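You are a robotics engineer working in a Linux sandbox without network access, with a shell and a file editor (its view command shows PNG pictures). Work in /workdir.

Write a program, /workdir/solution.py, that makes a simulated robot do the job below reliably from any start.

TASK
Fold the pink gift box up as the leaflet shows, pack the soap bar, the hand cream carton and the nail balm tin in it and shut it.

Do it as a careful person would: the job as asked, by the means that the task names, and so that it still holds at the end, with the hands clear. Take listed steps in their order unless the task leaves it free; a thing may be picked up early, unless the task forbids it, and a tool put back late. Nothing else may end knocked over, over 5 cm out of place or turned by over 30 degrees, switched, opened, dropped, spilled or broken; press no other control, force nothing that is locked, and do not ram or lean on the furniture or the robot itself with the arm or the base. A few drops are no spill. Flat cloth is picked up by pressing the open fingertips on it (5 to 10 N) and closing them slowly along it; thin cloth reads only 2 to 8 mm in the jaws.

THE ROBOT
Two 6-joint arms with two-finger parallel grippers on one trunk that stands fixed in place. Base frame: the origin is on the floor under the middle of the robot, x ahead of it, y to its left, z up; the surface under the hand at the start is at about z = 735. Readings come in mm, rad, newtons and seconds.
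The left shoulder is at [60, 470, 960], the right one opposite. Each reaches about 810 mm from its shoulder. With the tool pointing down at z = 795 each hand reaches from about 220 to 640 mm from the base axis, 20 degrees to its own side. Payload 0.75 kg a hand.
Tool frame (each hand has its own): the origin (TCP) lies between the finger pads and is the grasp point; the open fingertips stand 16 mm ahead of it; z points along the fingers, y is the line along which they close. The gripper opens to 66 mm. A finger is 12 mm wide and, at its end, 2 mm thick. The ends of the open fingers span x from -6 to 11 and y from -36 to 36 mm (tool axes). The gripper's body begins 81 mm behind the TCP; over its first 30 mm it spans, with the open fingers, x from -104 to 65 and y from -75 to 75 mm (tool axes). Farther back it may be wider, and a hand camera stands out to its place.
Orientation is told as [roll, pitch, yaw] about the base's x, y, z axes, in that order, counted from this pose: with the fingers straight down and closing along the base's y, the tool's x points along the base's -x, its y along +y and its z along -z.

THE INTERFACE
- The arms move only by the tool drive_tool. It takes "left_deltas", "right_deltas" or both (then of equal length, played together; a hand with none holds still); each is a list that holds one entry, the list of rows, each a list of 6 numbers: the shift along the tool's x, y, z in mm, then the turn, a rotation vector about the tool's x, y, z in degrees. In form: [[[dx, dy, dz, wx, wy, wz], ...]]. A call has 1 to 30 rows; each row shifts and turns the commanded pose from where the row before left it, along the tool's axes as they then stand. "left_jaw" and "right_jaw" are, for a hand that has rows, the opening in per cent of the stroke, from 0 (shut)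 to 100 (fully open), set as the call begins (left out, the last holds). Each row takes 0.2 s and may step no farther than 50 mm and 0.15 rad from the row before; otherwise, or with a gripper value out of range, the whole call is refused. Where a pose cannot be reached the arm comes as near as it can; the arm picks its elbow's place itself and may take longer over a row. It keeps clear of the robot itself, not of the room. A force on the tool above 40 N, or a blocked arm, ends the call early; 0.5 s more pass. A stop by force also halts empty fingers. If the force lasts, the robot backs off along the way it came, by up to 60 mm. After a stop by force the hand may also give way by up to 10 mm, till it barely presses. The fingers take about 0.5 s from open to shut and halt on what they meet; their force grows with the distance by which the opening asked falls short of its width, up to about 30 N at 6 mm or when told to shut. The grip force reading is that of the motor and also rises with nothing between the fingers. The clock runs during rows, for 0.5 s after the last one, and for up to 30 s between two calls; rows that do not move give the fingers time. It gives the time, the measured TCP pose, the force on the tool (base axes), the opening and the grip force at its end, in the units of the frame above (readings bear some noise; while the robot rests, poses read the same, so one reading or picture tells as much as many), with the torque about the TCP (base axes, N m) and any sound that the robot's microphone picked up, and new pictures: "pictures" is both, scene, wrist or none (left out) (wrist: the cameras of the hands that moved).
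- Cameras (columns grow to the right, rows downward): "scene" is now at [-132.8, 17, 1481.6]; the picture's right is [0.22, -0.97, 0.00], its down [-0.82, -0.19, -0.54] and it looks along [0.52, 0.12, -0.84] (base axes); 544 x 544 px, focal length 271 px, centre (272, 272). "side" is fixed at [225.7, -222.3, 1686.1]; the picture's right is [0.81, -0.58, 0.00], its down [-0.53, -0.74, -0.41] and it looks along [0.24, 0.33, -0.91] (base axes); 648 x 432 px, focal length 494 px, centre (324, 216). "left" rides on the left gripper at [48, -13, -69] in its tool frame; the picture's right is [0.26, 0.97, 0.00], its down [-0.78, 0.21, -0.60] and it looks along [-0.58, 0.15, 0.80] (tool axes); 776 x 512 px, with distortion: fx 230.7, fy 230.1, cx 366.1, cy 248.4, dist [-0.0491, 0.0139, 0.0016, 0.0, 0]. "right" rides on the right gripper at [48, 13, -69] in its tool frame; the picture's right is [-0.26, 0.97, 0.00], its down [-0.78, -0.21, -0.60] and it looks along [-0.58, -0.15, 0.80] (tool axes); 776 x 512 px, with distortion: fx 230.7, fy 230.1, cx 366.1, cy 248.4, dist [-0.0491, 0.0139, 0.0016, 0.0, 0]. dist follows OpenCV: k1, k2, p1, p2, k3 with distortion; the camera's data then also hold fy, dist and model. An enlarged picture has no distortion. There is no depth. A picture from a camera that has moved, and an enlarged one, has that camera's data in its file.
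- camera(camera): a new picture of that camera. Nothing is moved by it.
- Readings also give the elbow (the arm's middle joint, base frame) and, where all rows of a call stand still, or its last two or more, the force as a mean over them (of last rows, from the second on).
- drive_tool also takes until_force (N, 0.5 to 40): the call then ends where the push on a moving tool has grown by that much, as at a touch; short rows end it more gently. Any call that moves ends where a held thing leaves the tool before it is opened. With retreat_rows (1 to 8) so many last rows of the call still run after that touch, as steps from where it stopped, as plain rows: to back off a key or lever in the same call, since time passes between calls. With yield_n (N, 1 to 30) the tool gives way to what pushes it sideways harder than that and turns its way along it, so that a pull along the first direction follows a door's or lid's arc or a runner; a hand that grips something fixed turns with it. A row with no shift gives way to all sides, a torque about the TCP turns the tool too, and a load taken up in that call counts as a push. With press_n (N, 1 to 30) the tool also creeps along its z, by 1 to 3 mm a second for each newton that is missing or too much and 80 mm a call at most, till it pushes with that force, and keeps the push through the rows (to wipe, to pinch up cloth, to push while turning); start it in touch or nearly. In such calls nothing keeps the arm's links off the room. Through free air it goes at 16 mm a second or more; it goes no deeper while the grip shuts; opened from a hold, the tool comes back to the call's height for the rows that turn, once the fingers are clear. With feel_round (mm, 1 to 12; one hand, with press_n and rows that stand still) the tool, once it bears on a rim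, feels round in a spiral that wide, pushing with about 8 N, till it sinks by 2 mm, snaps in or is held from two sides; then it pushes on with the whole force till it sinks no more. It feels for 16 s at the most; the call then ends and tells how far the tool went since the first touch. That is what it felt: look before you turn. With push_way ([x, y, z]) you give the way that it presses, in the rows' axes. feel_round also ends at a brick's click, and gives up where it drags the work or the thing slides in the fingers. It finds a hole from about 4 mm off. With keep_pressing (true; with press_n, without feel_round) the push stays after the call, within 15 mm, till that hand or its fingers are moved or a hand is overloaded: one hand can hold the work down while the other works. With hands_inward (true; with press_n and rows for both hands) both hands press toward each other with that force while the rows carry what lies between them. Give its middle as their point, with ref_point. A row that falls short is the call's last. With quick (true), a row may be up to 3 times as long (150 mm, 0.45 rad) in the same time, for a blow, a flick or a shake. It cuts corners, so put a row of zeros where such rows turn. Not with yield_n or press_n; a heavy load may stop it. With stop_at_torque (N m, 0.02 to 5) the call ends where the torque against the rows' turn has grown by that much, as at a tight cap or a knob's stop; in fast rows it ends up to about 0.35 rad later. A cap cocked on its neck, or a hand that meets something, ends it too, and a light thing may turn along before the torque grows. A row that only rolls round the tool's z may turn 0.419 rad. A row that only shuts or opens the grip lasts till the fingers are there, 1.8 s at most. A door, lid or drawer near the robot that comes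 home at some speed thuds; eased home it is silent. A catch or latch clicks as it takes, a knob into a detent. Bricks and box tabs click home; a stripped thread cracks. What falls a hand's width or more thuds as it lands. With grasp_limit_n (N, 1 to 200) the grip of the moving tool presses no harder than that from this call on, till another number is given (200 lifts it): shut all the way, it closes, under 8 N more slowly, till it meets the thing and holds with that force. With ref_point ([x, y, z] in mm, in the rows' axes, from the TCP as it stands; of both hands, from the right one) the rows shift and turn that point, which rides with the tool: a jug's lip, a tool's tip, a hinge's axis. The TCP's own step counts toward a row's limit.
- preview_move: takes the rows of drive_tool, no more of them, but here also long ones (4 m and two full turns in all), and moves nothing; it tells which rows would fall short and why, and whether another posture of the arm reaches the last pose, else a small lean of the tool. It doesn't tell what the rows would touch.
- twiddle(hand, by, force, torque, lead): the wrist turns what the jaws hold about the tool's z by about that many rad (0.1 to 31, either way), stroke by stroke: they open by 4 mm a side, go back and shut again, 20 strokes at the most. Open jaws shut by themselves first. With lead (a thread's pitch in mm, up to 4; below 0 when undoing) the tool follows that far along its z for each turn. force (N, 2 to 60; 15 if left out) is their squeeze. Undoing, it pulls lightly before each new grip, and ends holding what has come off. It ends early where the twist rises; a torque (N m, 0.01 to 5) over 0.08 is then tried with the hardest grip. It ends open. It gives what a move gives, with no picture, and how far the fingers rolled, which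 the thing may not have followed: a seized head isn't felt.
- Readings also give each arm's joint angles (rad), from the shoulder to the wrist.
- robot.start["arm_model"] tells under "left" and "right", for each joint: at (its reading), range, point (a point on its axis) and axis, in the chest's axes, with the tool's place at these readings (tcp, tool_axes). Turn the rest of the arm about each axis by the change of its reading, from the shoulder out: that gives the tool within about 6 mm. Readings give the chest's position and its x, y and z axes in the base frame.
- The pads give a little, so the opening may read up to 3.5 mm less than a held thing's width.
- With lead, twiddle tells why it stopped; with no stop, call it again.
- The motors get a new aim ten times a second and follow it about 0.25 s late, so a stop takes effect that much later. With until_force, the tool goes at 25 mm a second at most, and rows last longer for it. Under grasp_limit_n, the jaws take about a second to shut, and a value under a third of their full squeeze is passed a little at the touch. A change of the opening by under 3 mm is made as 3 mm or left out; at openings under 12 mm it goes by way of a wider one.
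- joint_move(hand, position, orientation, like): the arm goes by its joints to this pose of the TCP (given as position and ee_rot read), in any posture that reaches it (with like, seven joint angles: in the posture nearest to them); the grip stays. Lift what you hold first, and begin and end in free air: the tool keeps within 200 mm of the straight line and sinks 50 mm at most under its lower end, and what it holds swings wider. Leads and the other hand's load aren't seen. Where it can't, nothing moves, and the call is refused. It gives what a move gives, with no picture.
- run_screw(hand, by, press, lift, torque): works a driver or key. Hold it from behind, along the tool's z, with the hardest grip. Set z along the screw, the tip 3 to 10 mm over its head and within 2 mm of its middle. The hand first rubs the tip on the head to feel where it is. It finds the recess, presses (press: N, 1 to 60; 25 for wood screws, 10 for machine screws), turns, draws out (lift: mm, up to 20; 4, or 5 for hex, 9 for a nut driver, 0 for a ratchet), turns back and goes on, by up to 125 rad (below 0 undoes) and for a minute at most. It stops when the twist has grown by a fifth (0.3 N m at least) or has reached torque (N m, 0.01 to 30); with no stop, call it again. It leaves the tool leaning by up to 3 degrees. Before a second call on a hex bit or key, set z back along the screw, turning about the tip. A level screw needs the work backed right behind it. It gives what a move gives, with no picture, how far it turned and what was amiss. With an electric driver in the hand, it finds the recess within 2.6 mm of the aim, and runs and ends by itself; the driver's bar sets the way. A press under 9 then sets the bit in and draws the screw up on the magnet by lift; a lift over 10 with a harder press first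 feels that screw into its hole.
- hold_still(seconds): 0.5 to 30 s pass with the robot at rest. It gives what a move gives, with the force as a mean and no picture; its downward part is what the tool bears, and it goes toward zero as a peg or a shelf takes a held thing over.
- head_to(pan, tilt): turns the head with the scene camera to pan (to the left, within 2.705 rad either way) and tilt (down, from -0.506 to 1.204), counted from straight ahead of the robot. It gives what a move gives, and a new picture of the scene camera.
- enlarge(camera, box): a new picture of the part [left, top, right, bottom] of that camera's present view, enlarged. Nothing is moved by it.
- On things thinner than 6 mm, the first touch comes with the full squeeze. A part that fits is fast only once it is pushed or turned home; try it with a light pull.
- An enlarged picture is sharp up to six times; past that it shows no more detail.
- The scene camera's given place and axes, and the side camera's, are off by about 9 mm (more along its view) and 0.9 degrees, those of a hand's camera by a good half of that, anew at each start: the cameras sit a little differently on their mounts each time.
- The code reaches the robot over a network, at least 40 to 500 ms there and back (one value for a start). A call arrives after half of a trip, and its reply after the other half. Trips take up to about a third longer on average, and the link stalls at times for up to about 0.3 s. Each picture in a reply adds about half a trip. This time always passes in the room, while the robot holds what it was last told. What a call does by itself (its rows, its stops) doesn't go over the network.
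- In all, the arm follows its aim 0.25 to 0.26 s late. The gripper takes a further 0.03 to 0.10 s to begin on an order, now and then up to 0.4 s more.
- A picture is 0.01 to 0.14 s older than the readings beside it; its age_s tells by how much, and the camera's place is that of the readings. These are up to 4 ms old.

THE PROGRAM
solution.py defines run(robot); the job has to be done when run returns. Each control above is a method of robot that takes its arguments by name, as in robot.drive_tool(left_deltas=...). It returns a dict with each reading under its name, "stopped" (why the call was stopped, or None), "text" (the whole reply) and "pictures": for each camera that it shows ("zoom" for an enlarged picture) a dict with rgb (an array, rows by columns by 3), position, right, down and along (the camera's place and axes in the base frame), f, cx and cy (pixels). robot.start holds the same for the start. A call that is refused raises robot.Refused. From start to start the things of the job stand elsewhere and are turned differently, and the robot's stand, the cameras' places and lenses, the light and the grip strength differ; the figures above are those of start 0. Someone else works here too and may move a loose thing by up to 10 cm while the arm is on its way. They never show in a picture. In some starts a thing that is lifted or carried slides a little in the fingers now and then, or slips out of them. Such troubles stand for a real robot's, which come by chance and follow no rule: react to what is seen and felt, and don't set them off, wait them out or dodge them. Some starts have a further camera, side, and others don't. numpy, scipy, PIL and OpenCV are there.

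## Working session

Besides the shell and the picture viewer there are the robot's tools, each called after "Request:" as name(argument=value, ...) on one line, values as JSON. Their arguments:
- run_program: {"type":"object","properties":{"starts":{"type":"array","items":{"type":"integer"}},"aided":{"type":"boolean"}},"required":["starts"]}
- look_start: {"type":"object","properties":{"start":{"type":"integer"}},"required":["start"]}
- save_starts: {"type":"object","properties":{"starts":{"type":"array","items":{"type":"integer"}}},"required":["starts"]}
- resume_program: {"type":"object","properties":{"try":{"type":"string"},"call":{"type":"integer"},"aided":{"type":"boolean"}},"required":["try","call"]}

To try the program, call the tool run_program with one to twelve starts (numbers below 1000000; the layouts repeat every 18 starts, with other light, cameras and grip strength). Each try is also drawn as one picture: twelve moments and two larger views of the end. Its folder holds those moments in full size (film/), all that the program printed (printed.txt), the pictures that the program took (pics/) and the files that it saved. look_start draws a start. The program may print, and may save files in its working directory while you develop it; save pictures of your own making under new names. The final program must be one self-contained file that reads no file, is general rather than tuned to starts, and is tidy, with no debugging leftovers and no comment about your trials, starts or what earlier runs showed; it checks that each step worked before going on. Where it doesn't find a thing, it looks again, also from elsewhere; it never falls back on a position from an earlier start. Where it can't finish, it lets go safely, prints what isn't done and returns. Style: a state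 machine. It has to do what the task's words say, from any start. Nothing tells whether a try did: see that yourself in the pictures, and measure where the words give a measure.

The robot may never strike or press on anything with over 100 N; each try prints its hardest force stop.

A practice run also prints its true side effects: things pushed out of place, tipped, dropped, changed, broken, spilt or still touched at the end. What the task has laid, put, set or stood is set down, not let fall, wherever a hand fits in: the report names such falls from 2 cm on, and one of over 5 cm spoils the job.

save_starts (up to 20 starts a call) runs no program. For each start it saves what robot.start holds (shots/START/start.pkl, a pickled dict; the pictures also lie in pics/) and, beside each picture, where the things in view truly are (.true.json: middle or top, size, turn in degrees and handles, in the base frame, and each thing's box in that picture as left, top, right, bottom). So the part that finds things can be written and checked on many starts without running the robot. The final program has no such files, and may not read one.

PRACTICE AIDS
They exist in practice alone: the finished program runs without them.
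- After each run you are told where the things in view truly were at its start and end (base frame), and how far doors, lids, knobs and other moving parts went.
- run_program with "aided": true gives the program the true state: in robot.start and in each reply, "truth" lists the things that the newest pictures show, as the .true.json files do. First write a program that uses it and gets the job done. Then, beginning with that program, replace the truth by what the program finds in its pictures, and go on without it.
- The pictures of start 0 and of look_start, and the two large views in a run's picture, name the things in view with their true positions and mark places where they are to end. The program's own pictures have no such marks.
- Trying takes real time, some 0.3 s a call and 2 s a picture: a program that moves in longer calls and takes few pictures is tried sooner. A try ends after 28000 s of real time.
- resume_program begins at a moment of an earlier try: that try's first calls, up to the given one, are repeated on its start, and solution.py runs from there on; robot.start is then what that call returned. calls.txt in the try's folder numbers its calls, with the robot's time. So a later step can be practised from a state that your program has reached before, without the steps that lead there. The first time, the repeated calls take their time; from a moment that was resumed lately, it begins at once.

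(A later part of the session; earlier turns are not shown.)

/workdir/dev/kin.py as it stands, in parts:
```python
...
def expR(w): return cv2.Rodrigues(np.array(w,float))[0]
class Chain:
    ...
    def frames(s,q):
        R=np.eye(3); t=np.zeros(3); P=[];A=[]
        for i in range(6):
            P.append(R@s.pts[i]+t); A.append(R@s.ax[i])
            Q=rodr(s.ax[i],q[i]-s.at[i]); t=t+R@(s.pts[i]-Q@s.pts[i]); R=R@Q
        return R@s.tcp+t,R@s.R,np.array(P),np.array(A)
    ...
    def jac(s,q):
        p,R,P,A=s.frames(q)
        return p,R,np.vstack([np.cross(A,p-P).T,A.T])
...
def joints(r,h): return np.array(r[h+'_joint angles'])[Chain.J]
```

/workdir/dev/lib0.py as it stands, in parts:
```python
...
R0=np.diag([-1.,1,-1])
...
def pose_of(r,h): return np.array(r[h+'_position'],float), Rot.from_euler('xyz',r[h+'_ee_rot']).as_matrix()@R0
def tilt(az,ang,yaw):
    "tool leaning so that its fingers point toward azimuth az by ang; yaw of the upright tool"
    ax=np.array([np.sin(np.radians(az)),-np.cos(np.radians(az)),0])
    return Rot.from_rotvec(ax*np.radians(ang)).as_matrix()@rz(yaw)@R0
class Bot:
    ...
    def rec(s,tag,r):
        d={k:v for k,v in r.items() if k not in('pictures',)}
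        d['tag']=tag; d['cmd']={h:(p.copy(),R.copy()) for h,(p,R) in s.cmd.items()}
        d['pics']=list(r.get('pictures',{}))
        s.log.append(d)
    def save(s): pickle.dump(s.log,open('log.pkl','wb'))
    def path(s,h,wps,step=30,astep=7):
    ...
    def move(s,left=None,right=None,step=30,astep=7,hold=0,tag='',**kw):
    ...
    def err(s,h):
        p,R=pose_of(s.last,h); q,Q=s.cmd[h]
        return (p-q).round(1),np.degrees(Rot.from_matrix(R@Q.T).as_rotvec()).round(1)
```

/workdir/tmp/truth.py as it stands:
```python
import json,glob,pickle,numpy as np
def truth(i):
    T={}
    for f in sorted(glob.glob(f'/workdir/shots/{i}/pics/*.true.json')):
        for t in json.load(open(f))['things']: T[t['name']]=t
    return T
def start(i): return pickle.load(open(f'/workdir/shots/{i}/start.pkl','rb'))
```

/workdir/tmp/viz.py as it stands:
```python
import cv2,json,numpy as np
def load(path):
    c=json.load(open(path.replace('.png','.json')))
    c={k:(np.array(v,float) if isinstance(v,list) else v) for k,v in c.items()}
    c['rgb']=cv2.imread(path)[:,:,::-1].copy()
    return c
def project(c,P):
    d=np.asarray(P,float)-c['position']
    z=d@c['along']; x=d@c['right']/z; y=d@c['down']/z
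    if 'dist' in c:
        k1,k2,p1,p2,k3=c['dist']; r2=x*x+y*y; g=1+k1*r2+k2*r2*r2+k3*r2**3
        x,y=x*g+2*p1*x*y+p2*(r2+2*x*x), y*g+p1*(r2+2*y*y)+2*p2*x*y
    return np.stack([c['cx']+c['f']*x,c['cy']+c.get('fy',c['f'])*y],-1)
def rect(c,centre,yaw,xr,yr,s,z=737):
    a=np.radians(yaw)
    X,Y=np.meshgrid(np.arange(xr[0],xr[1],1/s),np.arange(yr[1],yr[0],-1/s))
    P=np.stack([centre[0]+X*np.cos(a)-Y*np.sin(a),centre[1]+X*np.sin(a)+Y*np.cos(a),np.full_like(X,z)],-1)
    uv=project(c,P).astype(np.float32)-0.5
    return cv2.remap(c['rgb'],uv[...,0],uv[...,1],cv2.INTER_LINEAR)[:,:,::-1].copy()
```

```bash
cd /workdir; cat > tmp/flat.py <<'E'
exec(open('dev/lib0.py').read()); exec(open('dev/kin.py').read())
import sys,glob,json; sys.path.insert(0,'tmp')
from viz import load,project
from scipy.optimize import least_squares
from scipy.ndimage import map_coordinates
np.set_printoptions(suppress=True,linewidth=200,precision=2)
HALF=np.array([(0,-167),(31,-167),(33,-169.5),(63,-169.5),(65,-167),(82,-167),(84.5,-117),(84.5,-112),(88,-112),(88,-116.5),(128,-116.5),(137.5,-97),(137.5,-57),(138.3,-57),(138.3,57),(137.5,57),(137.5,97),(128,116.5),(88,116.5),(88,112),(83,112),(83,117),(93,119.5),(101,124.5),(108,132.5),(116,144),(128,168),(128,203),(83,220.5),(83,224),(78,224),(67,269),(0,269)],float)
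def samples(H,step=4):
    V=np.vstack([H,(H*[-1,1])[::-1][1:]]); out=[]
    n0=len(H)
    for i in range(len(V)-1):
        a,b=V[i],V[i+1]; L=np.linalg.norm(b-a)
        if L<8: continue
        for t in np.linspace(2.5/L,1-2.5/L,max(2,int(L/step))):
            out.append((i,t))
    return np.array(out)
def spts(H,S):
    V=np.vstack([H,(H*[-1,1])[::-1][1:]]); i=S[:,0].astype(int); t=S[:,1:]
    d=V[i+1]-V[i]; d/=np.linalg.norm(d,axis=1)[:,None]
    return V[i]*(1-t)+V[i+1]*t, np.c_[d[:,1],-d[:,0]]
def pink(rgb):
    f=cv2.GaussianBlur(rgb.astype(np.float32),(0,0),0.8); s=f.sum(2)
    return (f[...,0]+f[...,2]-2*f[...,1])/(s+30), s/3
def moved(c,x):
    d=dict(c); Q=expR(x[3:]); d['position']=c['position']+x[:3]
    for k in('right','down','along'): d[k]=Q@c[k]
    return d
def world(p,pose,z=736.5):
    a=pose[2]; return np.c_[pose[0]+p[:,0]*np.cos(a)-p[:,1]*np.sin(a),pose[1]+p[:,0]*np.sin(a)+p[:,1]*np.cos(a),np.full(len(p),z)]
def match(c,pk,br,P,P2,rad):
    ok=(P-c['position'])@c['along']>20
    d=P-c['position']; ok&=np.linalg.norm(d,axis=1)<2.4*(d@c['along'])
    u=project(c,P); n=project(c,P2)-u; n/=np.linalg.norm(n,axis=1)[:,None]
    t=np.arange(-rad-4,rad+4.01,0.5); g=u[:,None]+t[None,:,None]*n[:,None]-0.5
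    ok&=(g[...,0].min(1)>0)&(g[...,1].min(1)>0)&(g[...,0].max(1)<pk.shape[1]-1)&(g[...,1].max(1)<pk.shape[0]-1)
    v=map_coordinates(pk,[g[...,1],g[...,0]],order=1); b=map_coordinates(br,[g[...,1],g[...,0]],order=1)
    sc=(v[:,4:-12]+v[:,6:-10]-v[:,10:-6]-v[:,12:-4])/2
    sc[(b[:,16:]<90)|(b[:,:-16]<90)|(v[:,:-16]<0.06)]=0
    k=sc.argmax(1); r=np.arange(len(k)); ok&=(sc[r,k]>0.035)&(k>0)&(k<sc.shape[1]-1)
    k=np.clip(k,1,sc.shape[1]-2); a0,a1,a2=sc[r,k-1],sc[r,k],sc[r,k+1]
    off=t[8:-8][k]+0.5*np.clip(0.5*(a0-a2)/(a0-2*a1+a2-1e-9),-1,1)
    return ok,u+off[:,None]*n,n
def fit(c,pose,H=HALF,rads=(30,20,12,6,3,3)):
    pk,br=pink(c['rgb']); S=samples(H); p,n=spts(H,S); P=world(p,pose); P2=world(p+n*0.5,pose)
    tan=world(p+np.c_[-n[:,1],n[:,0]]*0.5,pose)
    x=np.zeros(6)
    for rad in rads:
        cc=moved(c,x); ok,m,nn=match(cc,pk,br,P,P2,rad)
        tt=project(cc,tan)-project(cc,P); N=np.c_[tt[:,1],-tt[:,0]]; N/=np.linalg.norm(N,axis=1)[:,None]
        f=lambda x:np.r_[((project(moved(c,x),P[ok])-m[ok])*N[ok]).sum(1),x[:3]/30,x[3:]/0.1]
        r=least_squares(f,x,loss='soft_l1' if rad>6 else 'cauchy',f_scale=max(0.5,rad/8),x_scale=[1,1,1,.005,.005,.005]); x=r.x
    e=r.fun[:-6]; cov=np.linalg.inv(r.jac.T@r.jac)
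    return x,e,(S[ok],m[ok],N[ok]),cov
E
cat > tmp/an4.py <<'E'
exec(open('tmp/flat.py').read())
poses=np.load('tmp/poses.npy'); out=[]
for run,st in(('runs/005_start2',2),('runs/005_start5',5)):
    L=[r for r in pickle.load(open(run+'/log.pkl','rb'))]
    for h in('left','right'):
        V=[r for r in L if r['tag']=='view' and h in r['pics']]
        F=sorted(glob.glob(run+f'/pics/*_{h}.png'))[2:]
        for r,f in zip(V,F):
            c=load(f); x,e,obs,cov=fit(c,poses[st]); p,R=pose_of(r,h)
            Q=expR(x[3:]); tip=c['position']+x[:3]+Q@(p-c['position'])-p
            print(st,h,len(e),np.median(np.abs(e)).round(2),(np.abs(e)>1.5).sum(),'cam',x[:3],np.degrees(x[3:]),'tool',np.degrees(R.T@x[3:]),'tip',tip,'sd',np.sqrt(np.diag(cov))[:3].max().round(1))
            c.pop('rgb'); out.append(dict(st=st,h=h,c=c,x=x,obs=obs,r=r,f=f,cov=cov))
pickle.dump(out,open('tmp/views.pkl','wb'))
E
time python3 tmp/an4.py
```

```text
2 left 194 0.33 0 cam [-2.48  7.37 14.33] [ 0.49  1.01 -0.29] tool [0.54 1.   0.25] tip [-3.92  7.9  13.7 ] sd 0.9
2 left 175 0.23 1 cam [-4.65  9.36 11.61] [ 0.55  0.84 -0.13] tool [0.47 0.88 0.16] tip [-5.67  9.9  10.73] sd 0.9
2 left 222 0.35 4 cam [ 3.24 -7.41 13.66] [ 0.64  1.03 -0.26] tool [-1.24 -0.15 -0.01] tip [ 1.98 -6.59 13.78] sd 1.0
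2 left 149 0.29 1 cam [  3.83 -11.2   11.22] [0.99 1.39 0.04] tool [-1.67 -0.28 -0.18] tip [ 2.07 -9.96 11.68] sd 3.0
2 left 166 0.34 4 cam [ 1.1  -3.05 15.19] [-0.23  0.73 -0.82] tool [-0.57  0.62  0.73] tip [ 0.51 -3.38 15.06] sd 2.0
2 left 195 0.2 0 cam [-4.83 -9.64  8.84] [1.34 1.22 0.75] tool [-1.79  0.76 -0.29] tip [-6.28 -7.67  8.24] sd 1.9
2 left 170 0.27 0 cam [-1.98 -9.07 12.6 ] [0.75 1.12 0.09] tool [-1.17  0.68  0.02] tip [-3.29 -8.18 12.47] sd 1.5
2 left 210 0.21 1 cam [-5.15  4.99 14.44] [ 0.8   0.89 -0.11] tool [0.02 1.2  0.06] tip [-6.29  5.92 13.6 ] sd 1.5
2 left 164 0.24 1 cam [ 1.4  15.61  3.58] [-0.04  0.91 -0.73] tool [ 1.1  -0.29  0.25] tip [-0.14 15.58  3.64] sd 0.9
2 left 176 0.21 0 cam [-6.37  1.64 15.2 ] [0.9  0.62 0.29] tool [0.03 1.13 0.02] tip [-7.14  2.97 14.72] sd 1.2
2 left 109 0.14 1 cam [ 3.06 15.36  4.1 ] [ 0.08  0.93 -0.38] tool [ 0.97 -0.26  0.13] tip [ 1.79 15.37  3.87] sd 7.7
2 left 155 0.13 0 cam [-8.02 12.45  8.08] [ 0.17  1.07 -0.33] tool [0.8  0.78 0.15] tip [-9.06 12.25  6.89] sd 2.7
2 left 196 0.23 2 cam [-4.23 13.08  7.26] [ 0.34  0.93 -0.24] tool [0.79 0.63 0.1 ] tip [-5.3  13.24  6.35] sd 1.1
2 left 192 0.29 0 cam [-8.26  2.36 11.75] [ 0.95  0.8  -0.05] tool [-0.56  1.11 -0.03] tip [-9.13  3.33 10.75] sd 1.2
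2 left 159 0.26 1 cam [ 3.34 14.54 10.46] [ 0.1   0.54 -0.09] tool [ 0.51 -0.2   0.09] tip [ 2.65 14.66 10.41] sd 1.9
2 left 242 0.28 8 cam [ 5.63  8.24 15.17] [0.68 0.78 0.07] tool [1.   0.26 0.14] tip [ 4.61  9.16 15.07] sd 1.2
2 right 119 0.22 4 cam [5.46 3.96 2.89] [-0.22  1.39  0.87] tool [-1.14 -1.05 -0.56] tip [3.34 3.12 3.7 ] sd 3.3
2 right 81 0.17 1 cam [10.31 -6.96  5.5 ] [-1.37  1.27 -1.01] tool [1.84 1.06 0.03] tip [ 9.22 -9.08  4.31] sd 2.4
2 right 86 0.18 0 cam [10.31 -5.27  4.43] [-0.83  1.95  0.2 ] tool [ 0.95  1.9  -0.2 ] tip [ 7.96 -6.14  3.13] sd 2.0
2 right 86 0.1 0 cam [15.42 -4.72 -0.92] [0.31 1.55 0.88] tool [-1.78  0.12 -0.27] tip [13.41 -3.73 -1.94] sd 10.2
2 right 85 0.13 0 cam [12.17 -7.39  4.26] [-0.2   1.54  0.71] tool [-0.82  1.22 -0.86] tip [10.39 -6.87  2.62] sd 2.0
2 right 107 0.16 3 cam [19.27 -9.62  5.04] [0.   2.44 1.2 ] tool [-1.95  0.34 -1.86] tip [16.27 -8.45  2.68] sd 4.2
2 right 121 0.25 0 cam [11.16 -3.52  0.96] [0.39 0.92 0.58] tool [-1.11  0.12 -0.29] tip [ 9.67 -2.84  0.89] sd 1.6
2 right 142 0.15 5 cam [ 6.16  0.88 -0.16] [-0.18  1.67  0.59] tool [-1.2  -1.18 -0.58] tip [3.66 0.41 0.41] sd 0.8
2 right 108 0.28 0 cam [  6.01 -10.65   0.56] [-0.41  1.2   0.53] tool [ 1.12  0.71 -0.35] tip [  4.72 -10.91   0.14] sd 0.8
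2 right 137 0.18 11 cam [ 8.27  0.88 -0.86] [-0.45  1.59  0.27] tool [-1.3  -1.   -0.32] tip [ 6.03  0.26 -0.89] sd 0.7
2 right 115 0.24 0 cam [10.   -8.99  2.56] [-0.62  1.38  0.22] tool [ 0.86  1.26 -0.19] tip [ 8.48 -9.5   1.46] sd 1.4
2 right 99 0.14 0 cam [ 6.77 -9.79 -2.25] [-0.68  1.48  0.31] tool [ 1.65  0.15 -0.03] tip [  4.93 -10.56  -2.58] sd 2.1
2 right 74 0.17 3 cam [ 8.01 -8.5   1.09] [-0.77  1.9   0.68] tool [ 1.97  0.55 -0.72] tip [ 6.28 -9.21  1.1 ] sd 1.6
2 right 34 0.19 1 cam [ 14.2  -12.92   2.05] [ 0.44  2.92 -0.49] tool [2.38 1.69 0.69] tip [ 10.03 -12.31   1.96] sd 4.4
2 right 63 0.19 5 cam [ 4.05 -8.53 -0.34] [-0.61  1.12  0.77] tool [ 1.4   0.17 -0.48] tip [ 2.99 -9.29 -0.07] sd 3.4
2 right 101 0.15 0 cam [1.37 4.34 0.13] [ 0.86  0.69 -0.1 ] tool [ 0.13 -1.07  0.23] tip [1.01 4.99 1.54] sd 6.2
5 left 29 0.16 0 cam [14.87  0.74 -0.31] [-1.89  0.74 -2.29] tool [ 1.31 -0.87  2.63] tip [12.7  -2.65  0.38] sd 2.9
5 left 113 0.18 0 cam [ 6.37 -5.69 -6.86] [ 0.38 -2.53 -3.33] tool [-2.26 -1.04  3.38] tip [ 7.12 -7.48 -5.42] sd 1.4
5 left 172 0.21 3 cam [-6.25  0.95 -9.3 ] [ 0.   -2.69 -2.39] tool [ 1.83 -0.68  3.02] tip [-1.4   0.4  -8.67] sd 1.1
5 left 133 0.22 0 cam [-5.23  2.27 -8.6 ] [ 0.42 -2.5  -1.99] tool [ 1.87 -1.35  2.25] tip [-0.66  2.36 -7.75] sd 2.0
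5 left 129 0.18 0 cam [ -3.68   2.6  -13.17] [ 0.38 -2.37 -1.87] tool [ 0.43 -2.32  1.92] tip [  0.52   3.01 -12.83] sd 1.3
5 left 138 0.17 2 cam [ 6.19 -0.91 -3.56] [ 0.55 -1.72 -2.08] tool [ 0.58 -1.66  2.12] tip [ 8.68 -2.65 -1.47] sd 2.2
5 left 129 0.18 1 cam [ 3.36 -0.78 -5.16] [ 0.64 -1.51 -2.03] tool [ 0.14 -1.88  1.8 ] tip [ 6.5  -1.3  -3.77] sd 2.2
5 left 159 0.28 0 cam [ 6.74 -5.69 -8.97] [ 0.77 -2.37 -2.12] tool [-2.33 -1.09  2.01] tip [ 8.88 -6.14 -7.7 ] sd 1.7
5 left 103 0.18 2 cam [  2.6  -13.11  -4.93] [ 1.44 -2.99 -2.2 ] tool [-1.3   1.87  3.27] tip [  1.88 -12.08  -6.79] sd 1.7
5 left 122 0.21 1 cam [ 6.15 -4.49 -7.6 ] [ 0.27 -2.15 -2.6 ] tool [-2.51 -1.59  1.62] tip [ 8.65 -6.1  -6.01] sd 1.8
5 left 115 0.17 0 cam [  2.76 -10.52  -6.61] [-0.02 -3.27 -2.57] tool [-2.53  0.23  3.3 ] tip [  2.84 -10.93  -6.08] sd 3.5
5 left 18 0.12 0 cam [11.31 -0.13 -0.06] [-0.53 -1.5  -4.02] tool [ 0.69 -1.92  3.81] tip [ 9.59 -4.71  1.88] sd 21.9
5 left 93 0.16 1 cam [ 7.7  -8.91 -4.81] [ 0.75 -2.59 -2.8 ] tool [-1.95 -0.51  3.32] tip [  7.62 -10.13  -3.7 ] sd 2.9
5 left 149 0.26 0 cam [ 4.83 -3.74 -7.31] [ 0.43 -2.45 -2.7 ] tool [-0.95 -1.69  3.12] tip [ 6.54 -5.85 -5.14] sd 1.2
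5 left 141 0.22 3 cam [  0.05 -14.35  -6.48] [ 0.45 -3.   -2.61] tool [-2.49  1.6   2.7 ] tip [  1.52 -13.63  -7.05] sd 1.1
5 left 212 0.31 7 cam [ -0.4  -12.29  -8.82] [ 0.69 -2.61 -2.38] tool [-2.51  2.14  1.44] tip [  2.26 -10.84  -9.64] sd 1.0
5 right 141 0.16 3 cam [16.23 -0.92  2.  ] [1.13 2.23 3.3 ] tool [-1.05 -2.73 -2.93] tip [11.2  -2.23  4.6 ] sd 2.2
5 right 137 0.2 0 cam [  0.69 -11.28   0.59] [-2.25  3.53  0.36] tool [ 2.05  3.26 -1.67] tip [ -1.21 -12.09  -3.32] sd 2.0
5 right 150 0.13 4 cam [ 13.56 -16.77  -0.63] [-0.35  2.6   2.75] tool [-3.21  0.67 -1.92] tip [  8.86 -14.77  -3.11] sd 1.2
5 right 201 0.18 6 cam [ 10.32 -13.89   9.88] [-1.53  5.09  1.59] tool [-3.57  2.39 -3.51] tip [  4.18 -14.08   4.59] sd 1.4
5 right 134 0.22 0 cam [ 11.74 -15.35   2.94] [0.76 2.45 3.63] tool [-3.36  0.91 -2.77] tip [  5.62 -12.94   2.61] sd 1.5
5 right 188 0.18 4 cam [16.83 -4.57  1.44] [0.11 3.21 2.87] tool [-1.86 -2.69 -2.8 ] tip [10.79 -5.7   2.94] sd 0.7
5 right 155 0.33 0 cam [-2.33 -7.78  6.03] [0.93 3.14 2.92] tool [ 1.49  3.39 -2.37] tip [-5.05 -5.01  3.92] sd 0.9
5 right 221 0.26 5 cam [16.49 -5.71  2.73] [-0.96  2.77  1.93] tool [-2.15 -1.91 -2.01] tip [11.51 -7.36  2.64] sd 0.5
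5 right 181 0.24 0 cam [ -0.72 -11.79   4.81] [0.15 3.44 2.48] tool [ 0.26  3.66 -2.15] tip [-4.08 -9.35  1.63] sd 0.6
5 right 146 0.19 0 cam [-0.32 -3.37  2.42] [0.14 2.5  2.42] tool [ 2.44  1.93 -1.58] tip [-2.53 -2.09  1.23] sd 1.4
5 right 121 0.2 3 cam [-1.16 -3.58  8.11] [1.84 3.31 3.33] tool [ 2.76  2.82 -3.13] tip [-3.31 -1.26  6.99] sd 1.1
5 right 66 0.21 1 cam [-1.74 -4.82  9.76] [2.   3.11 3.1 ] tool [ 1.94  3.32 -2.92] tip [-4.27 -1.83  8.39] sd 1.9
5 right 56 0.16 0 cam [12.01 -3.02  2.48] [1.6  0.81 2.54] tool [-0.59 -2.14 -2.17] tip [ 8.44 -3.41  4.86] sd 9.1
5 right 173 0.27 0 cam [  9.02 -15.42   5.63] [-0.82  3.81  2.57] tool [-3.02  2.15 -2.84] tip [  3.48 -14.07   1.88] sd 1.3
5 right 104 0.19 0 cam [-2.87 -5.52  6.63] [1.46 3.95 3.12] tool [ 2.19  3.36 -3.36] tip [-5.11 -2.92  4.4 ] sd 1.7
5 right 176 0.2 1 cam [ 13.17 -15.74   1.02] [1.4  3.29 4.04] tool [-3.8   0.26 -3.82] tip [  5.93 -12.52   0.91] sd 1.2
real	0m9.608s
user	0m8.140s
sys	0m0.511s
```

```bash
cd /workdir; cat > tmp/an5.py <<'E'
exec(open('tmp/flat.py').read())
poses=np.load('tmp/poses.npy'); V=pickle.load(open('tmp/views.pkl','rb'))
V=[v for v in V if len(v['obs'][0])>60]
# stage 1: free camera poses, free outline, intrinsics per (start,hand)
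keys=[(2,'left'),(2,'right'),(5,'left'),(5,'right')]
from scipy.sparse import lil_matrix
nH=HALF.size
def unpack(z): return HALF+z[:nH].reshape(-1,2), z[nH:nH+20].reshape(4,5), z[nH+20:].reshape(-1,6)
def res(z):
    H,K,X=unpack(z); out=[]
    for v,x in zip(V,X):
        k=K[keys.index((v['st'],v['h']))]; c=dict(v['c']); c['f']*=1+k[0]/100; c['fy']*=1+k[0]/100; c['cx']+=k[1]; c['cy']+=k[2]; c['dist']=c['dist']+[k[3]/100,0,0,0,0]
        S,m,N=v['obs']; p,_=spts(H,S)
        out.append(((project(moved(c,x),world(p,poses[v['st']]))-(m+0))*N).sum(1)+k[4]*np.sign((N*(project(moved(c,x),world(p+_*0.5,poses[v['st']]))-project(moved(c,x),world(p,poses[v['st']])))).sum(1)))
    return np.r_[np.concatenate(out),z[:nH]/3,K.ravel()/5]
z=np.r_[np.zeros(nH+20),np.concatenate([v['x'] for v in V])]
n=[len(v['obs'][0]) for v in V]; sp=lil_matrix((sum(n)+nH+20,len(z)),dtype=int); sp[:,:nH+20]=1; o=0
for i,k in enumerate(n): sp[o:o+k,nH+20+6*i:nH+26+6*i]=1; o+=k
r=least_squares(res,z,jac_sparsity=sp,loss='cauchy',f_scale=0.5,x_scale='jac',max_nfev=25)
H,K,X=unpack(r.x); print(np.median(np.abs(r.fun))); print(H.round(1).tolist()); print(K)
np.save('tmp/H.npy',H)
E
time python3 tmp/an5.py
```

```text
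0.12484727739878826
[[-0.1, -167.1], [31.0, -167.1], [33.0, -169.1], [63.0, -169.1], [65.0, -166.9], [81.9, -167.1], [84.4, -116.6], [84.5, -112.0], [88.0, -112.0], [88.0, -116.7], [127.6, -116.7], [137.6, -96.3], [137.2, -57.0], [138.7, -57.1], [138.4, 56.9], [137.1, 56.9], [137.0, 96.0], [126.9, 116.1], [87.8, 116.0], [88.0, 112.0], [83.0, 112.0], [82.5, 117.2], [92.5, 119.9], [100.4, 125.2], [107.6, 132.9], [115.9, 144.4], [127.7, 167.3], [127.5, 203.0], [82.8, 220.5], [83.0, 224.0], [78.3, 225.1], [66.6, 269.3], [-0.0, 269.3]]
[[ 0.03  0.01  0.01  0.   -0.05]
 [-0.02  0.03 -0.    0.    0.01]
 [-0.   -0.   -0.    0.03 -0.02]
 [-0.02  0.    0.01  0.01  0.01]]
real	1m4.495s
user	1m4.103s
sys	0m0.290s
```

```bash
cd /workdir; python3 - <<'E'
s=open('tmp/flat.py').read()
import re
new="HALF=np.array([(0,-167.1),(31,-167.1),(33,-169.2),(63,-169.2),(65,-167.1),(82,-167.1),(84.4,-116.6),(84.5,-112),(88,-112),(88,-116.4),(127.3,-116.4),(137.3,-96.2),(137.2,-57),(138.5,-57),(138.5,57),(137.2,57),(137.3,96.2),(127.3,116.4),(88,116.4),(88,112),(83,112),(82.6,117.2),(92.5,119.9),(100.4,125.2),(107.6,132.9),(115.9,144.4),(127.6,167.3),(127.6,203),(82.6,220.5),(83,224),(78.5,224),(66.6,269.3),(0,269.3)],float)"
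s=re.sub(r"HALF=np.array\(.*",new,s); open('tmp/flat.py','w').write(s)
E
python3 tmp/an4.py > /dev/null
cat > tmp/an6.py <<'E'
exec(open('tmp/flat.py').read())
poses=np.load('tmp/poses.npy'); VV=pickle.load(open('tmp/views.pkl','rb'))
for st in (2,5):
  L=pickle.load(open(f'runs/005_start{st}/log.pkl','rb'))
  for h in('left','right'):
    V=[v for v in VV if v['st']==st and v['h']==h and len(v['obs'][0])>60]; C=Chain(L[0],h)
    for v in V:
        q=joints(v['r'],h); p,R=pose_of(v['r'],h); v['q']=q
        a,B,P,A=C.frames(q); v['J']=np.vstack([np.cross(A,v['c']['position']-P).T,A.T]); v['R']=R
        ms=[(1.0,(P[1]+P[2])/2,1),(0.6,(P[2]+P[3])/2,2),(0.4,P[4],3),(0.8,P[5]+(p-P[5])*0.1,5)]
        v['g']=np.array([sum(m*9.81*np.cross((x-P[j])/1000,[0,0,-1])@A[j] for m,x,k in ms if k>=j) for j in range(6)])
        i=[k for k,r in enumerate(L) if r['clock']==v['r']['clock']][0]
        v['s']=np.sign(q-joints(L[i-1],h))
    def des(v,mode):
        R=v['R']; Z=np.zeros((3,3)); M=[v['J']*0.01,np.block([[R,Z],[Z,R*0.01]])]
        if 'g' in mode: M.append((v['J']*v['g']*0.01)[:,1:5])
        if 's' in mode: M.append(v['J']*v['s']*0.01)
        if 'b' in mode: M.append(np.block([[np.eye(3),Z],[Z,Z]]))
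        return np.hstack(M)
    for mode in ('','g','gb','gs'):
        A=[];y=[]
        for v in V:
            W=np.linalg.cholesky(np.linalg.inv(v['cov']*0.25+np.diag([.3,.3,.3,.001,.001,.001])**2)).T; A.append(W@des(v,mode)); y.append(W@v['x'])
        A=np.vstack(A);y=np.concatenate(y); n=A.shape[1]
        x=np.linalg.solve(A.T@A+np.eye(n)/25,A.T@y)
        E=[]
        for v in V:
            e=v['x']-des(v,mode)@x; E.append(e[:3]+np.cross(e[3:],pose_of(v['r'],h)[0]+v['R'][:,2]*16-v['c']['position']))
        print(st,h,mode,'chi',np.sqrt(np.mean((A@x-y)**2)).round(2),'tip rms',np.sqrt(np.mean(np.square(E),0)),'\n     off',x[:6],'mount',x[6:12],x[12:])
E
python3 tmp/an6.py
```

```text
Traceback (most recent call last):
  File "/workdir/tmp/an6.py", line 12, in <module>
    i=[k for k,r in enumerate(L) if r['clock']==v['r']['clock']][0]
                                    ~^^^^^^^^^
KeyError: 'clock'
```

```bash
cd /workdir; sed -i "s/if r\['clock'\]==/if r.get('clock')==/; s/v\['s'\]=np.sign(q-joints(L\[i-1\],h))/v['s']=np.sign(q-joints(L[i-1] if 'clock' in L[i-1] else L[i-2],h))/" tmp/an6.py; python3 tmp/an6.py
```

```text
2 left  chi 2.0 tip rms [0.93 1.2  0.98] 
     off [-0.72  1.39 -2.52  0.43  2.98 -0.45] mount [  9.93  -3.32 -11.78   0.03   0.19   0.54] []
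2 left g chi 1.86 tip rms [0.9  1.22 0.83] 
     off [-0.75  3.37 -2.81  0.48  2.9  -0.56] mount [  9.93  -3.3  -12.09   0.02   0.17   0.49] [-0.21  0.08 -0.17 -0.06]
2 left gb chi 1.38 tip rms [0.59 1.07 0.82] 
     off [ 0.37  0.07 -0.8   0.56  2.48  0.25] mount [ 10.17  -4.03 -10.41  -0.06   0.17   0.24] [-0.04  0.12  0.49  0.08  7.69  0.85 -1.05  0.    0.    0.  ]
2 left gs chi 1.81 tip rms [0.86 1.19 0.79] 
     off [-0.75  2.8  -3.23  0.49  2.93  0.01] mount [ 10.01  -3.02 -11.98  -0.     0.17   1.08] [-0.15  0.18  0.09 -0.15 -0.03  0.    0.08  0.05  0.01 -0.02]
2 right  chi 2.42 tip rms [1.98 1.72 1.38] 
     off [-1.7   0.58 -1.19  2.06  2.3  -2.64] mount [-4.75 -4.17 -0.68 -0.06 -0.27 -0.53] []
2 right g chi 2.25 tip rms [1.85 1.77 1.22] 
     off [-1.75  1.81 -2.95  2.14  2.12 -2.96] mount [-4.8  -4.04 -1.66 -0.08 -0.22 -0.29] [-0.11  0.44 -0.95  0.11]
2 right gb chi 1.3 tip rms [1.21 1.01 1.14] 
     off [ 0.03  0.88 -2.45  2.04  1.37 -2.63] mount [-4.81 -3.72  1.87  0.02 -0.25  1.1 ] [-0.1   0.78  0.48 -0.42 10.06 -2.94  4.04  0.    0.    0.  ]
2 right gs chi 2.11 tip rms [1.69 1.88 1.19] 
     off [-1.82  1.71 -1.99  2.24  2.04 -2.48] mount [-4.62 -4.26 -1.37 -0.03 -0.23 -0.91] [-0.11  0.23 -0.7  -0.16 -0.01 -0.14 -0.21  0.01 -0.12 -0.13]
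5 left  chi 1.15 tip rms [0.68 0.92 1.08] 
     off [ 2.02 -0.01  0.29 -4.18 -2.74 -1.71] mount [-7.13  3.75  5.88 -0.1   0.72 -0.55] []
5 left g chi 1.07 tip rms [0.7  0.94 1.04] 
     off [ 2.02 -0.95  0.1  -4.18 -2.63 -1.78] mount [-7.19  3.67  6.68 -0.12  0.76 -0.64] [0.08 0.05 0.63 0.17]
5 left gb chi 1.02 tip rms [0.73 0.89 1.04] 
     off [ 1.79 -1.34  0.38 -4.19 -2.38 -2.05] mount [-7.23  3.74  5.33 -0.1   0.77 -0.69] [ 0.1  -0.02  0.28 -0.1  -0.84 -1.05 -2.7   0.    0.    0.  ]
5 left gs chi 1.0 tip rms [0.74 0.93 0.99] 
     off [ 2.02 -2.02  0.02 -4.18 -2.62 -1.82] mount [-7.09  3.66  6.71 -0.13  0.75 -0.67] [ 0.2   0.06  0.79  0.31 -0.03 -0.07  0.    0.03  0.04 -0.03]
5 right  chi 3.14 tip rms [1.49 0.96 1.3 ] 
     off [-2.71  0.66 -1.7   5.83  3.24 -6.16] mount [ 5.45 -6.56 -2.53 -0.05  0.64 -3.01] []
5 right g chi 3.06 tip rms [1.43 1.04 1.14] 
     off [-2.75  1.47 -4.67  5.9   3.09 -6.79] mount [ 5.33 -6.22 -3.21 -0.06  0.63 -2.43] [-0.07  0.75 -0.73 -0.33]
5 right gb chi 1.63 tip rms [0.65 0.87 1.14] 
     off [-0.37  1.41 -3.67  5.75  2.31 -6.14] mount [ 5.58 -5.5  -0.19  0.01  0.65 -0.74] [-0.13  0.89  0.36 -0.41 12.58 -5.98  4.42  0.    0.    0.  ]
5 right gs chi 2.86 tip rms [1.3  1.02 1.08] 
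     off [-2.81  1.22 -4.14  5.88  3.02 -6.9 ] mount [ 5.37 -6.27 -3.56 -0.01  0.57 -2.43] [-0.04  0.62  0.42 -0.46  0.   -0.2  -0.27  0.29 -0.09 -0.01]
```

```bash
cd /workdir; cat > tmp/an7.py <<'E'
exec(open('tmp/flat.py').read())
from truth import *
for i in range(18):
    s=start(i); o=[]
    for h in('left','right'):
        c=s['pictures'][h]; p,R=pose_of(s,h)
        o.append(f"{R.T@(c['position']-p)} {R.T@c['along']} {c['f']:.1f} {c['cx']:.0f} {c['cy']:.0f} {c['rgb'].shape[:2]}")
    c=s['pictures']['scene']
    print(i,*o,c['position'],c['f'],c['rgb'].shape)
ims=[cv2.resize(start(i)['pictures']['left']['rgb'][140:300,240:500,::-1],None,fx=1.4,fy=1.4) for i in range(12)]
cv2.imwrite('tmp/a.png',np.vstack([np.hstack(ims[r*4:r*4+4]) for r in range(3)]))
E
python3 tmp/an7.py
```

```text
0 [ 47.03 -12.82 -68.87] [-0.58  0.15  0.8 ] 230.7 366 248 (512, 776) [ 47.95  12.4  -70.04] [-0.58 -0.15  0.8 ] 230.7 366 248 (512, 776) [-132.8   17.  1481.6] 270.8 (544, 544, 3)
1 [ 47.09 -12.53 -69.06] [-0.58  0.15  0.8 ] 230.7 366 248 (512, 776) [ 47.79  12.46 -69.85] [-0.58 -0.15  0.8 ] 230.7 366 248 (512, 776) [-119.7  -19.9 1498.7] 218.1 (544, 544, 3)
2 [ 45.63 -12.75 -67.  ] [-0.58  0.15  0.8 ] 230.7 366 248 (512, 776) [ 47.7   12.79 -69.71] [-0.58 -0.15  0.8 ] 230.7 366 248 (512, 776) [-120.5   -5.  1494.2] 207.8 (544, 544, 3)
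3 [ 46.88 -12.91 -68.84] [-0.58  0.15  0.8 ] 230.7 366 248 (512, 776) [ 45.72  12.05 -67.23] [-0.58 -0.15  0.8 ] 230.7 366 248 (512, 776) [-131.9  -12.7 1481.6] 212.7 (544, 544, 3)
4 [ 46.9  -12.52 -68.77] [-0.58  0.15  0.8 ] 230.7 366 248 (512, 776) [ 47.83  12.33 -69.94] [-0.58 -0.15  0.8 ] 230.7 366 248 (512, 776) [-132.    -2.4 1480.4] 259.0 (544, 544, 3)
5 [ 46.93 -12.42 -68.75] [-0.58  0.15  0.8 ] 230.7 366 248 (512, 776) [ 48.33  12.3  -69.89] [-0.58 -0.15  0.8 ] 230.7 366 248 (512, 776) [-127.4   -3.3 1485.4] 245.6 (544, 544, 3)
6 [ 46.69 -12.75 -68.78] [-0.58  0.15  0.8 ] 230.7 366 248 (512, 776) [ 47.98  12.54 -69.96] [-0.58 -0.15  0.8 ] 230.7 366 248 (512, 776) [-137.8   10.7 1475.7] 213.8 (544, 544, 3)
7 [ 47.05 -12.72 -68.75] [-0.58  0.15  0.8 ] 230.7 366 248 (512, 776) [ 47.73  12.66 -70.01] [-0.58 -0.15  0.8 ] 230.7 366 248 (512, 776) [-125.    16.9 1490.3] 253.3 (544, 544, 3)
8 [ 46.73 -13.1  -68.92] [-0.58  0.15  0.8 ] 230.7 366 248 (512, 776) [ 47.68  12.71 -69.96] [-0.58 -0.15  0.8 ] 230.7 366 248 (512, 776) [-123.4   30.5 1497.7] 207.6 (544, 544, 3)
9 [ 47.06 -13.1  -68.95] [-0.58  0.15  0.8 ] 230.7 366 248 (512, 776) [ 47.75  12.55 -70.2 ] [-0.58 -0.15  0.8 ] 230.7 366 248 (512, 776) [-134.2   -5.1 1478.4] 206.7 (544, 544, 3)
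10 [ 46.84 -12.64 -68.88] [-0.58  0.15  0.8 ] 230.7 366 248 (512, 776) [ 48.08  12.56 -70.24] [-0.58 -0.15  0.8 ] 230.7 366 248 (512, 776) [-132.6  -17.5 1481.8] 258.4 (544, 544, 3)
11 [ 46.93 -12.87 -68.39] [-0.58  0.15  0.8 ] 230.7 366 248 (512, 776) [ 47.83  12.32 -69.88] [-0.58 -0.15  0.8 ] 230.7 366 248 (512, 776) [-135.3   -5.6 1477.4] 230.4 (544, 544, 3)
12 [ 46.97 -12.9  -68.77] [-0.58  0.15  0.8 ] 230.7 366 248 (512, 776) [ 48.46  12.61 -69.52] [-0.58 -0.15  0.8 ] 230.7 366 248 (512, 776) [-136.2   20.  1479. ] 260.4 (544, 544, 3)
13 [ 47.14 -12.76 -68.89] [-0.58  0.15  0.8 ] 230.7 366 248 (512, 776) [ 47.82  12.26 -69.85] [-0.58 -0.15  0.8 ] 230.7 366 248 (512, 776) [-139.9   24.7 1477.1] 212.4 (544, 544, 3)
14 [ 46.98 -12.81 -68.98] [-0.58  0.15  0.8 ] 230.7 366 248 (512, 776) [ 47.85  12.47 -69.87] [-0.58 -0.15  0.8 ] 230.7 366 248 (512, 776) [-140.5  -21.8 1475.7] 240.2 (544, 544, 3)
15 [ 46.76 -12.86 -68.74] [-0.58  0.15  0.8 ] 230.7 366 248 (512, 776) [ 47.8   12.2  -69.98] [-0.58 -0.15  0.8 ] 230.7 366 248 (512, 776) [-115.1   -3.6 1502.8] 220.5 (544, 544, 3)
16 [ 46.89 -12.37 -68.65] [-0.58  0.15  0.8 ] 230.7 366 248 (512, 776) [ 48.2   12.06 -69.85] [-0.58 -0.15  0.8 ] 230.7 366 248 (512, 776) [-132.9   12.7 1480.6] 278.7 (544, 544, 3)
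17 [ 47.1  -12.67 -68.7 ] [-0.58  0.15  0.8 ] 230.7 366 248 (512, 776) [ 47.8   12.2  -70.06] [-0.58 -0.15  0.8 ] 230.7 366 248 (512, 776) [-118.5   10.8 1498.1] 208.5 (544, 544, 3)
```

View /workdir/tmp/a.png

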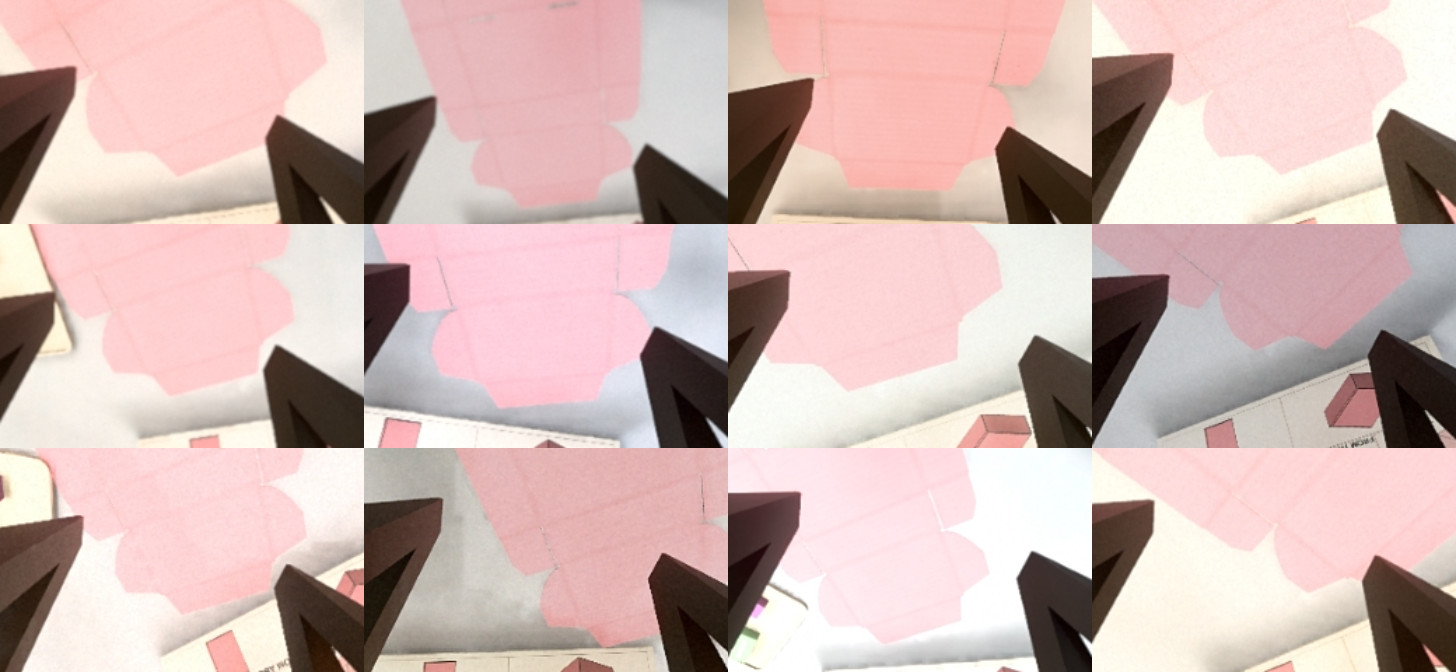

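```bash
cd /workdir; cat > dev/e4.py <<'E'
def run(robot):
    b=Bot(robot); H=('left','right')
    cam=robot.start['pictures']['side']
    b.move(right=[([330,-430,1000],tilt(0,0,0))],left=[([380,60,900],None)])
    p=np.array([400,-20,880.]); v=p-cam['position']; v/=np.linalg.norm(v)
    z=np.array([0.5,-0.85,0]); z=z-v*(z@v); z/=np.linalg.norm(z)
    def shot(w):
        pp,R=pose_of(b.last,'left'); d=pp-R[:,2]*w*0.25-cam['position']
        u=cam['cx']+cam['f']*(d@cam['right'])/(d@cam['along']); vv=cam['cy']+cam['f']*(d@cam['down'])/(d@cam['along'])
        b.rec('zoom',robot.enlarge(camera='side',box=[int(u-w*.75),int(vv-w*.5),int(u+w*.75),int(vv+w*.5)]))
    for x in (v,np.cross(v,z)):
        R=np.c_[x,np.cross(z,x),z]
        r=robot.joint_move(hand='left',position=p.tolist(),orientation=Rot.from_matrix(R@R0.T).as_euler('xyz').tolist()); b.last=r
        b.cmd['left']=(p,R); print(b.err('left'),r['left_joint angles'])
        for jaw in (100,0):
            b.move(left=[],hold=5,left_jaw=jaw); shot(72); shot(200)
            print(b.last['left_finger_gap'])
    b.rec('zoom',robot.enlarge(camera='left',box=[300,160,440,260]))
    b.move(left=[],hold=5,left_jaw=100)
    b.rec('zoom',robot.enlarge(camera='left',box=[260,140,470,280]))
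    b.save()
E
cat dev/lib0.py dev/kin.py dev/e4.py > solution.py
```

```text
(no output)
```

Request:
run_program(starts=[0])

```text
start 0: the program ran to its end; ended at 21 s after 18 calls; force stops 0; side effects: none; picture: runs/006_start0/film.png
truly, at the start (base frame, mm): pink gift box middle [322.0, 90.0, 736.0], turned -52.0 degrees; soap bar middle [606.0, -127.0, 749.0], turned 80.0 degrees; pink gift box inside top [323.0, 91.0, 737.0], turned -52.0 degrees; hand cream carton middle [586.0, -30.0, 749.0], turned 162.0 degrees; nail balm tin middle [519.0, -103.0, 748.0], turned 74.0 degrees; pink gift box back wall middle [390.0, 142.0, 736.0], turned to -0.0 degrees (shut 90.0, open 0.0); pink gift box lid middle [455.0, 192.0, 736.0], turned to -0.0 degrees (shut 90.0, open 0.0); pink gift box left back ear middle [322.0, 230.0, 736.0], turned to 0.0 degrees (shut 90.0, open 0.0); pink gift box left lid wing middle [396.0, 275.0, 736.0], turned to 0.0 degrees (shut 90.0, open 0.0); pink gift box right back ear middle [458.0, 54.0, 736.0], turned to 0.0 degrees (shut 90.0, open 0.0); pink gift box left side middle [254.0, 179.0, 736.0], turned to -0.0 degrees (shut 90.0, open 0.0); pink gift box right lid wing middle [520.0, 114.0, 736.0], turned to 0.0 degrees (shut 90.0, open 0.0); pink gift box right side middle [391.0, 1.0, 736.0], turned to -0.0 degrees (shut 90.0, open 0.0); pink gift box lid flap middle [517.0, 240.0, 736.0], turned to -0.0 degrees (shut 90.0, open 0.0); pink gift box front wall middle [255.0, 38.0, 736.0], turned to -0.0 degrees (shut 90.0, open 0.0); pink gift box right front ear middle [322.0, -51.0, 736.0], turned to -0.0 degrees (shut 90.0, open 0.0)
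truly, at the end (base frame, mm): pink gift box middle [322.0, 90.0, 736.0], turned -52.0 degrees; soap bar middle [606.0, -127.0, 749.0], turned 80.0 degrees; pink gift box inside top [323.0, 91.0, 737.0], turned -52.0 degrees; hand cream carton middle [586.0, -30.0, 749.0], turned 162.0 degrees; nail balm tin middle [519.0, -103.0, 748.0], turned 74.0 degrees; pink gift box right side middle [391.0, 1.0, 736.0], turned to -0.0 degrees (shut 90.0, open 0.0); pink gift box right back ear middle [458.0, 54.0, 736.0], turned to 0.0 degrees (shut 90.0, open 0.0); pink gift box right front ear middle [322.0, -51.0, 736.0], turned to -0.0 degrees (shut 90.0, open 0.0); pink gift box back wall middle [390.0, 142.0, 736.0], turned to -0.0 degrees (shut 90.0, open 0.0); pink gift box front wall middle [255.0, 38.0, 736.0], turned to -0.0 degrees (shut 90.0, open 0.0); pink gift box right lid wing middle [520.0, 114.0, 736.0], turned to 0.0 degrees (shut 90.0, open 0.0); gift goods tray middle [572.0, -81.0, 739.0], turned 74.0 degrees; pink gift box wall top middle [232.0, 20.0, 736.0], turned to -0.0 degrees (shut 90.0, open 0.0); pink gift box inner wall middle [210.0, 3.0, 736.0], turned to -0.0 degrees (shut 90.0, open 0.0); pink gift box lid middle [455.0, 192.0, 736.0], turned to -0.0 degrees (shut 90.0, open 0.0); pink gift box left side middle [254.0, 179.0, 736.0], turned to -0.0 degrees (shut 90.0, open 0.0)
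truly, parts that move: pink gift box back wall turns from 90 (shut) to 0 (open) degrees: -0 at the start, -0 to -0 on the way, -0 at the end; pink gift box lid turns from 90 (shut) to 0 (open) degrees: -0 at the start, -0 to -0 on the way, -0 at the end; pink gift box left back ear turns from 90 (shut) to 0 (open) degrees: 0 at the start, 0 to 0 on the way, 0 at the end; pink gift box left lid wing turns from 90 (shut) to 0 (open) degrees: 0 at the start, 0 to 0 on the way, 0 at the end; pink gift box right back ear turns from 90 (shut) to 0 (open) degrees: 0 at the start, 0 to 0 on the way, 0 at the end; pink gift box left side turns from 90 (shut) to 0 (open) degrees: -0 at the start, -0 to -0 on the way, -0 at the end; pink gift box right lid wing turns from 90 (shut) to 0 (open) degrees: 0 at the start, 0 to 0 on the way, 0 at the end; pink gift box right side turns from 90 (shut) to 0 (open) degrees: -0 at the start, -0 to -0 on the way, -0 at the end
(array([ 1.7,  1.1, -5.2]), array([0.6, 0.8, 0.2])) [0.939, 0.698, 0.0, 1.883, -0.084, -0.899, -0.255]
66.0
0.0
(array([-0.1,  0.5, -5.5]), array([ 0.6,  0.5, -0. ])) [0.941, 0.702, 0.0, 1.883, -0.089, -0.906, 1.312]
65.6
0.0
```

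```bash
cd /workdir; R=$(ls -d runs/* | tail -1); python3 -c "
import cv2,glob,numpy as np
F=sorted(glob.glob('$R/pics/*zoom.png')); print(F)
ims=[cv2.resize(cv2.imread(f),(648,432),interpolation=cv2.INTER_AREA) for f in F]
cv2.imwrite('tmp/a.png',np.vstack([np.hstack([ims[0],ims[2]]),np.hstack([ims[4],ims[1]])]))
cv2.imwrite('tmp/b.png',np.vstack([np.hstack([ims[5],ims[3]]),np.hstack([ims[8],ims[9]])]))"
```

```text
['runs/006_start0/pics/005_zoom.png', 'runs/006_start0/pics/006_zoom.png', 'runs/006_start0/pics/008_zoom.png', 'runs/006_start0/pics/009_zoom.png', 'runs/006_start0/pics/013_zoom.png', 'runs/006_start0/pics/014_zoom.png', 'runs/006_start0/pics/016_zoom.png', 'runs/006_start0/pics/017_zoom.png', 'runs/006_start0/pics/019_zoom.png', 'runs/006_start0/pics/021_zoom.png']
```

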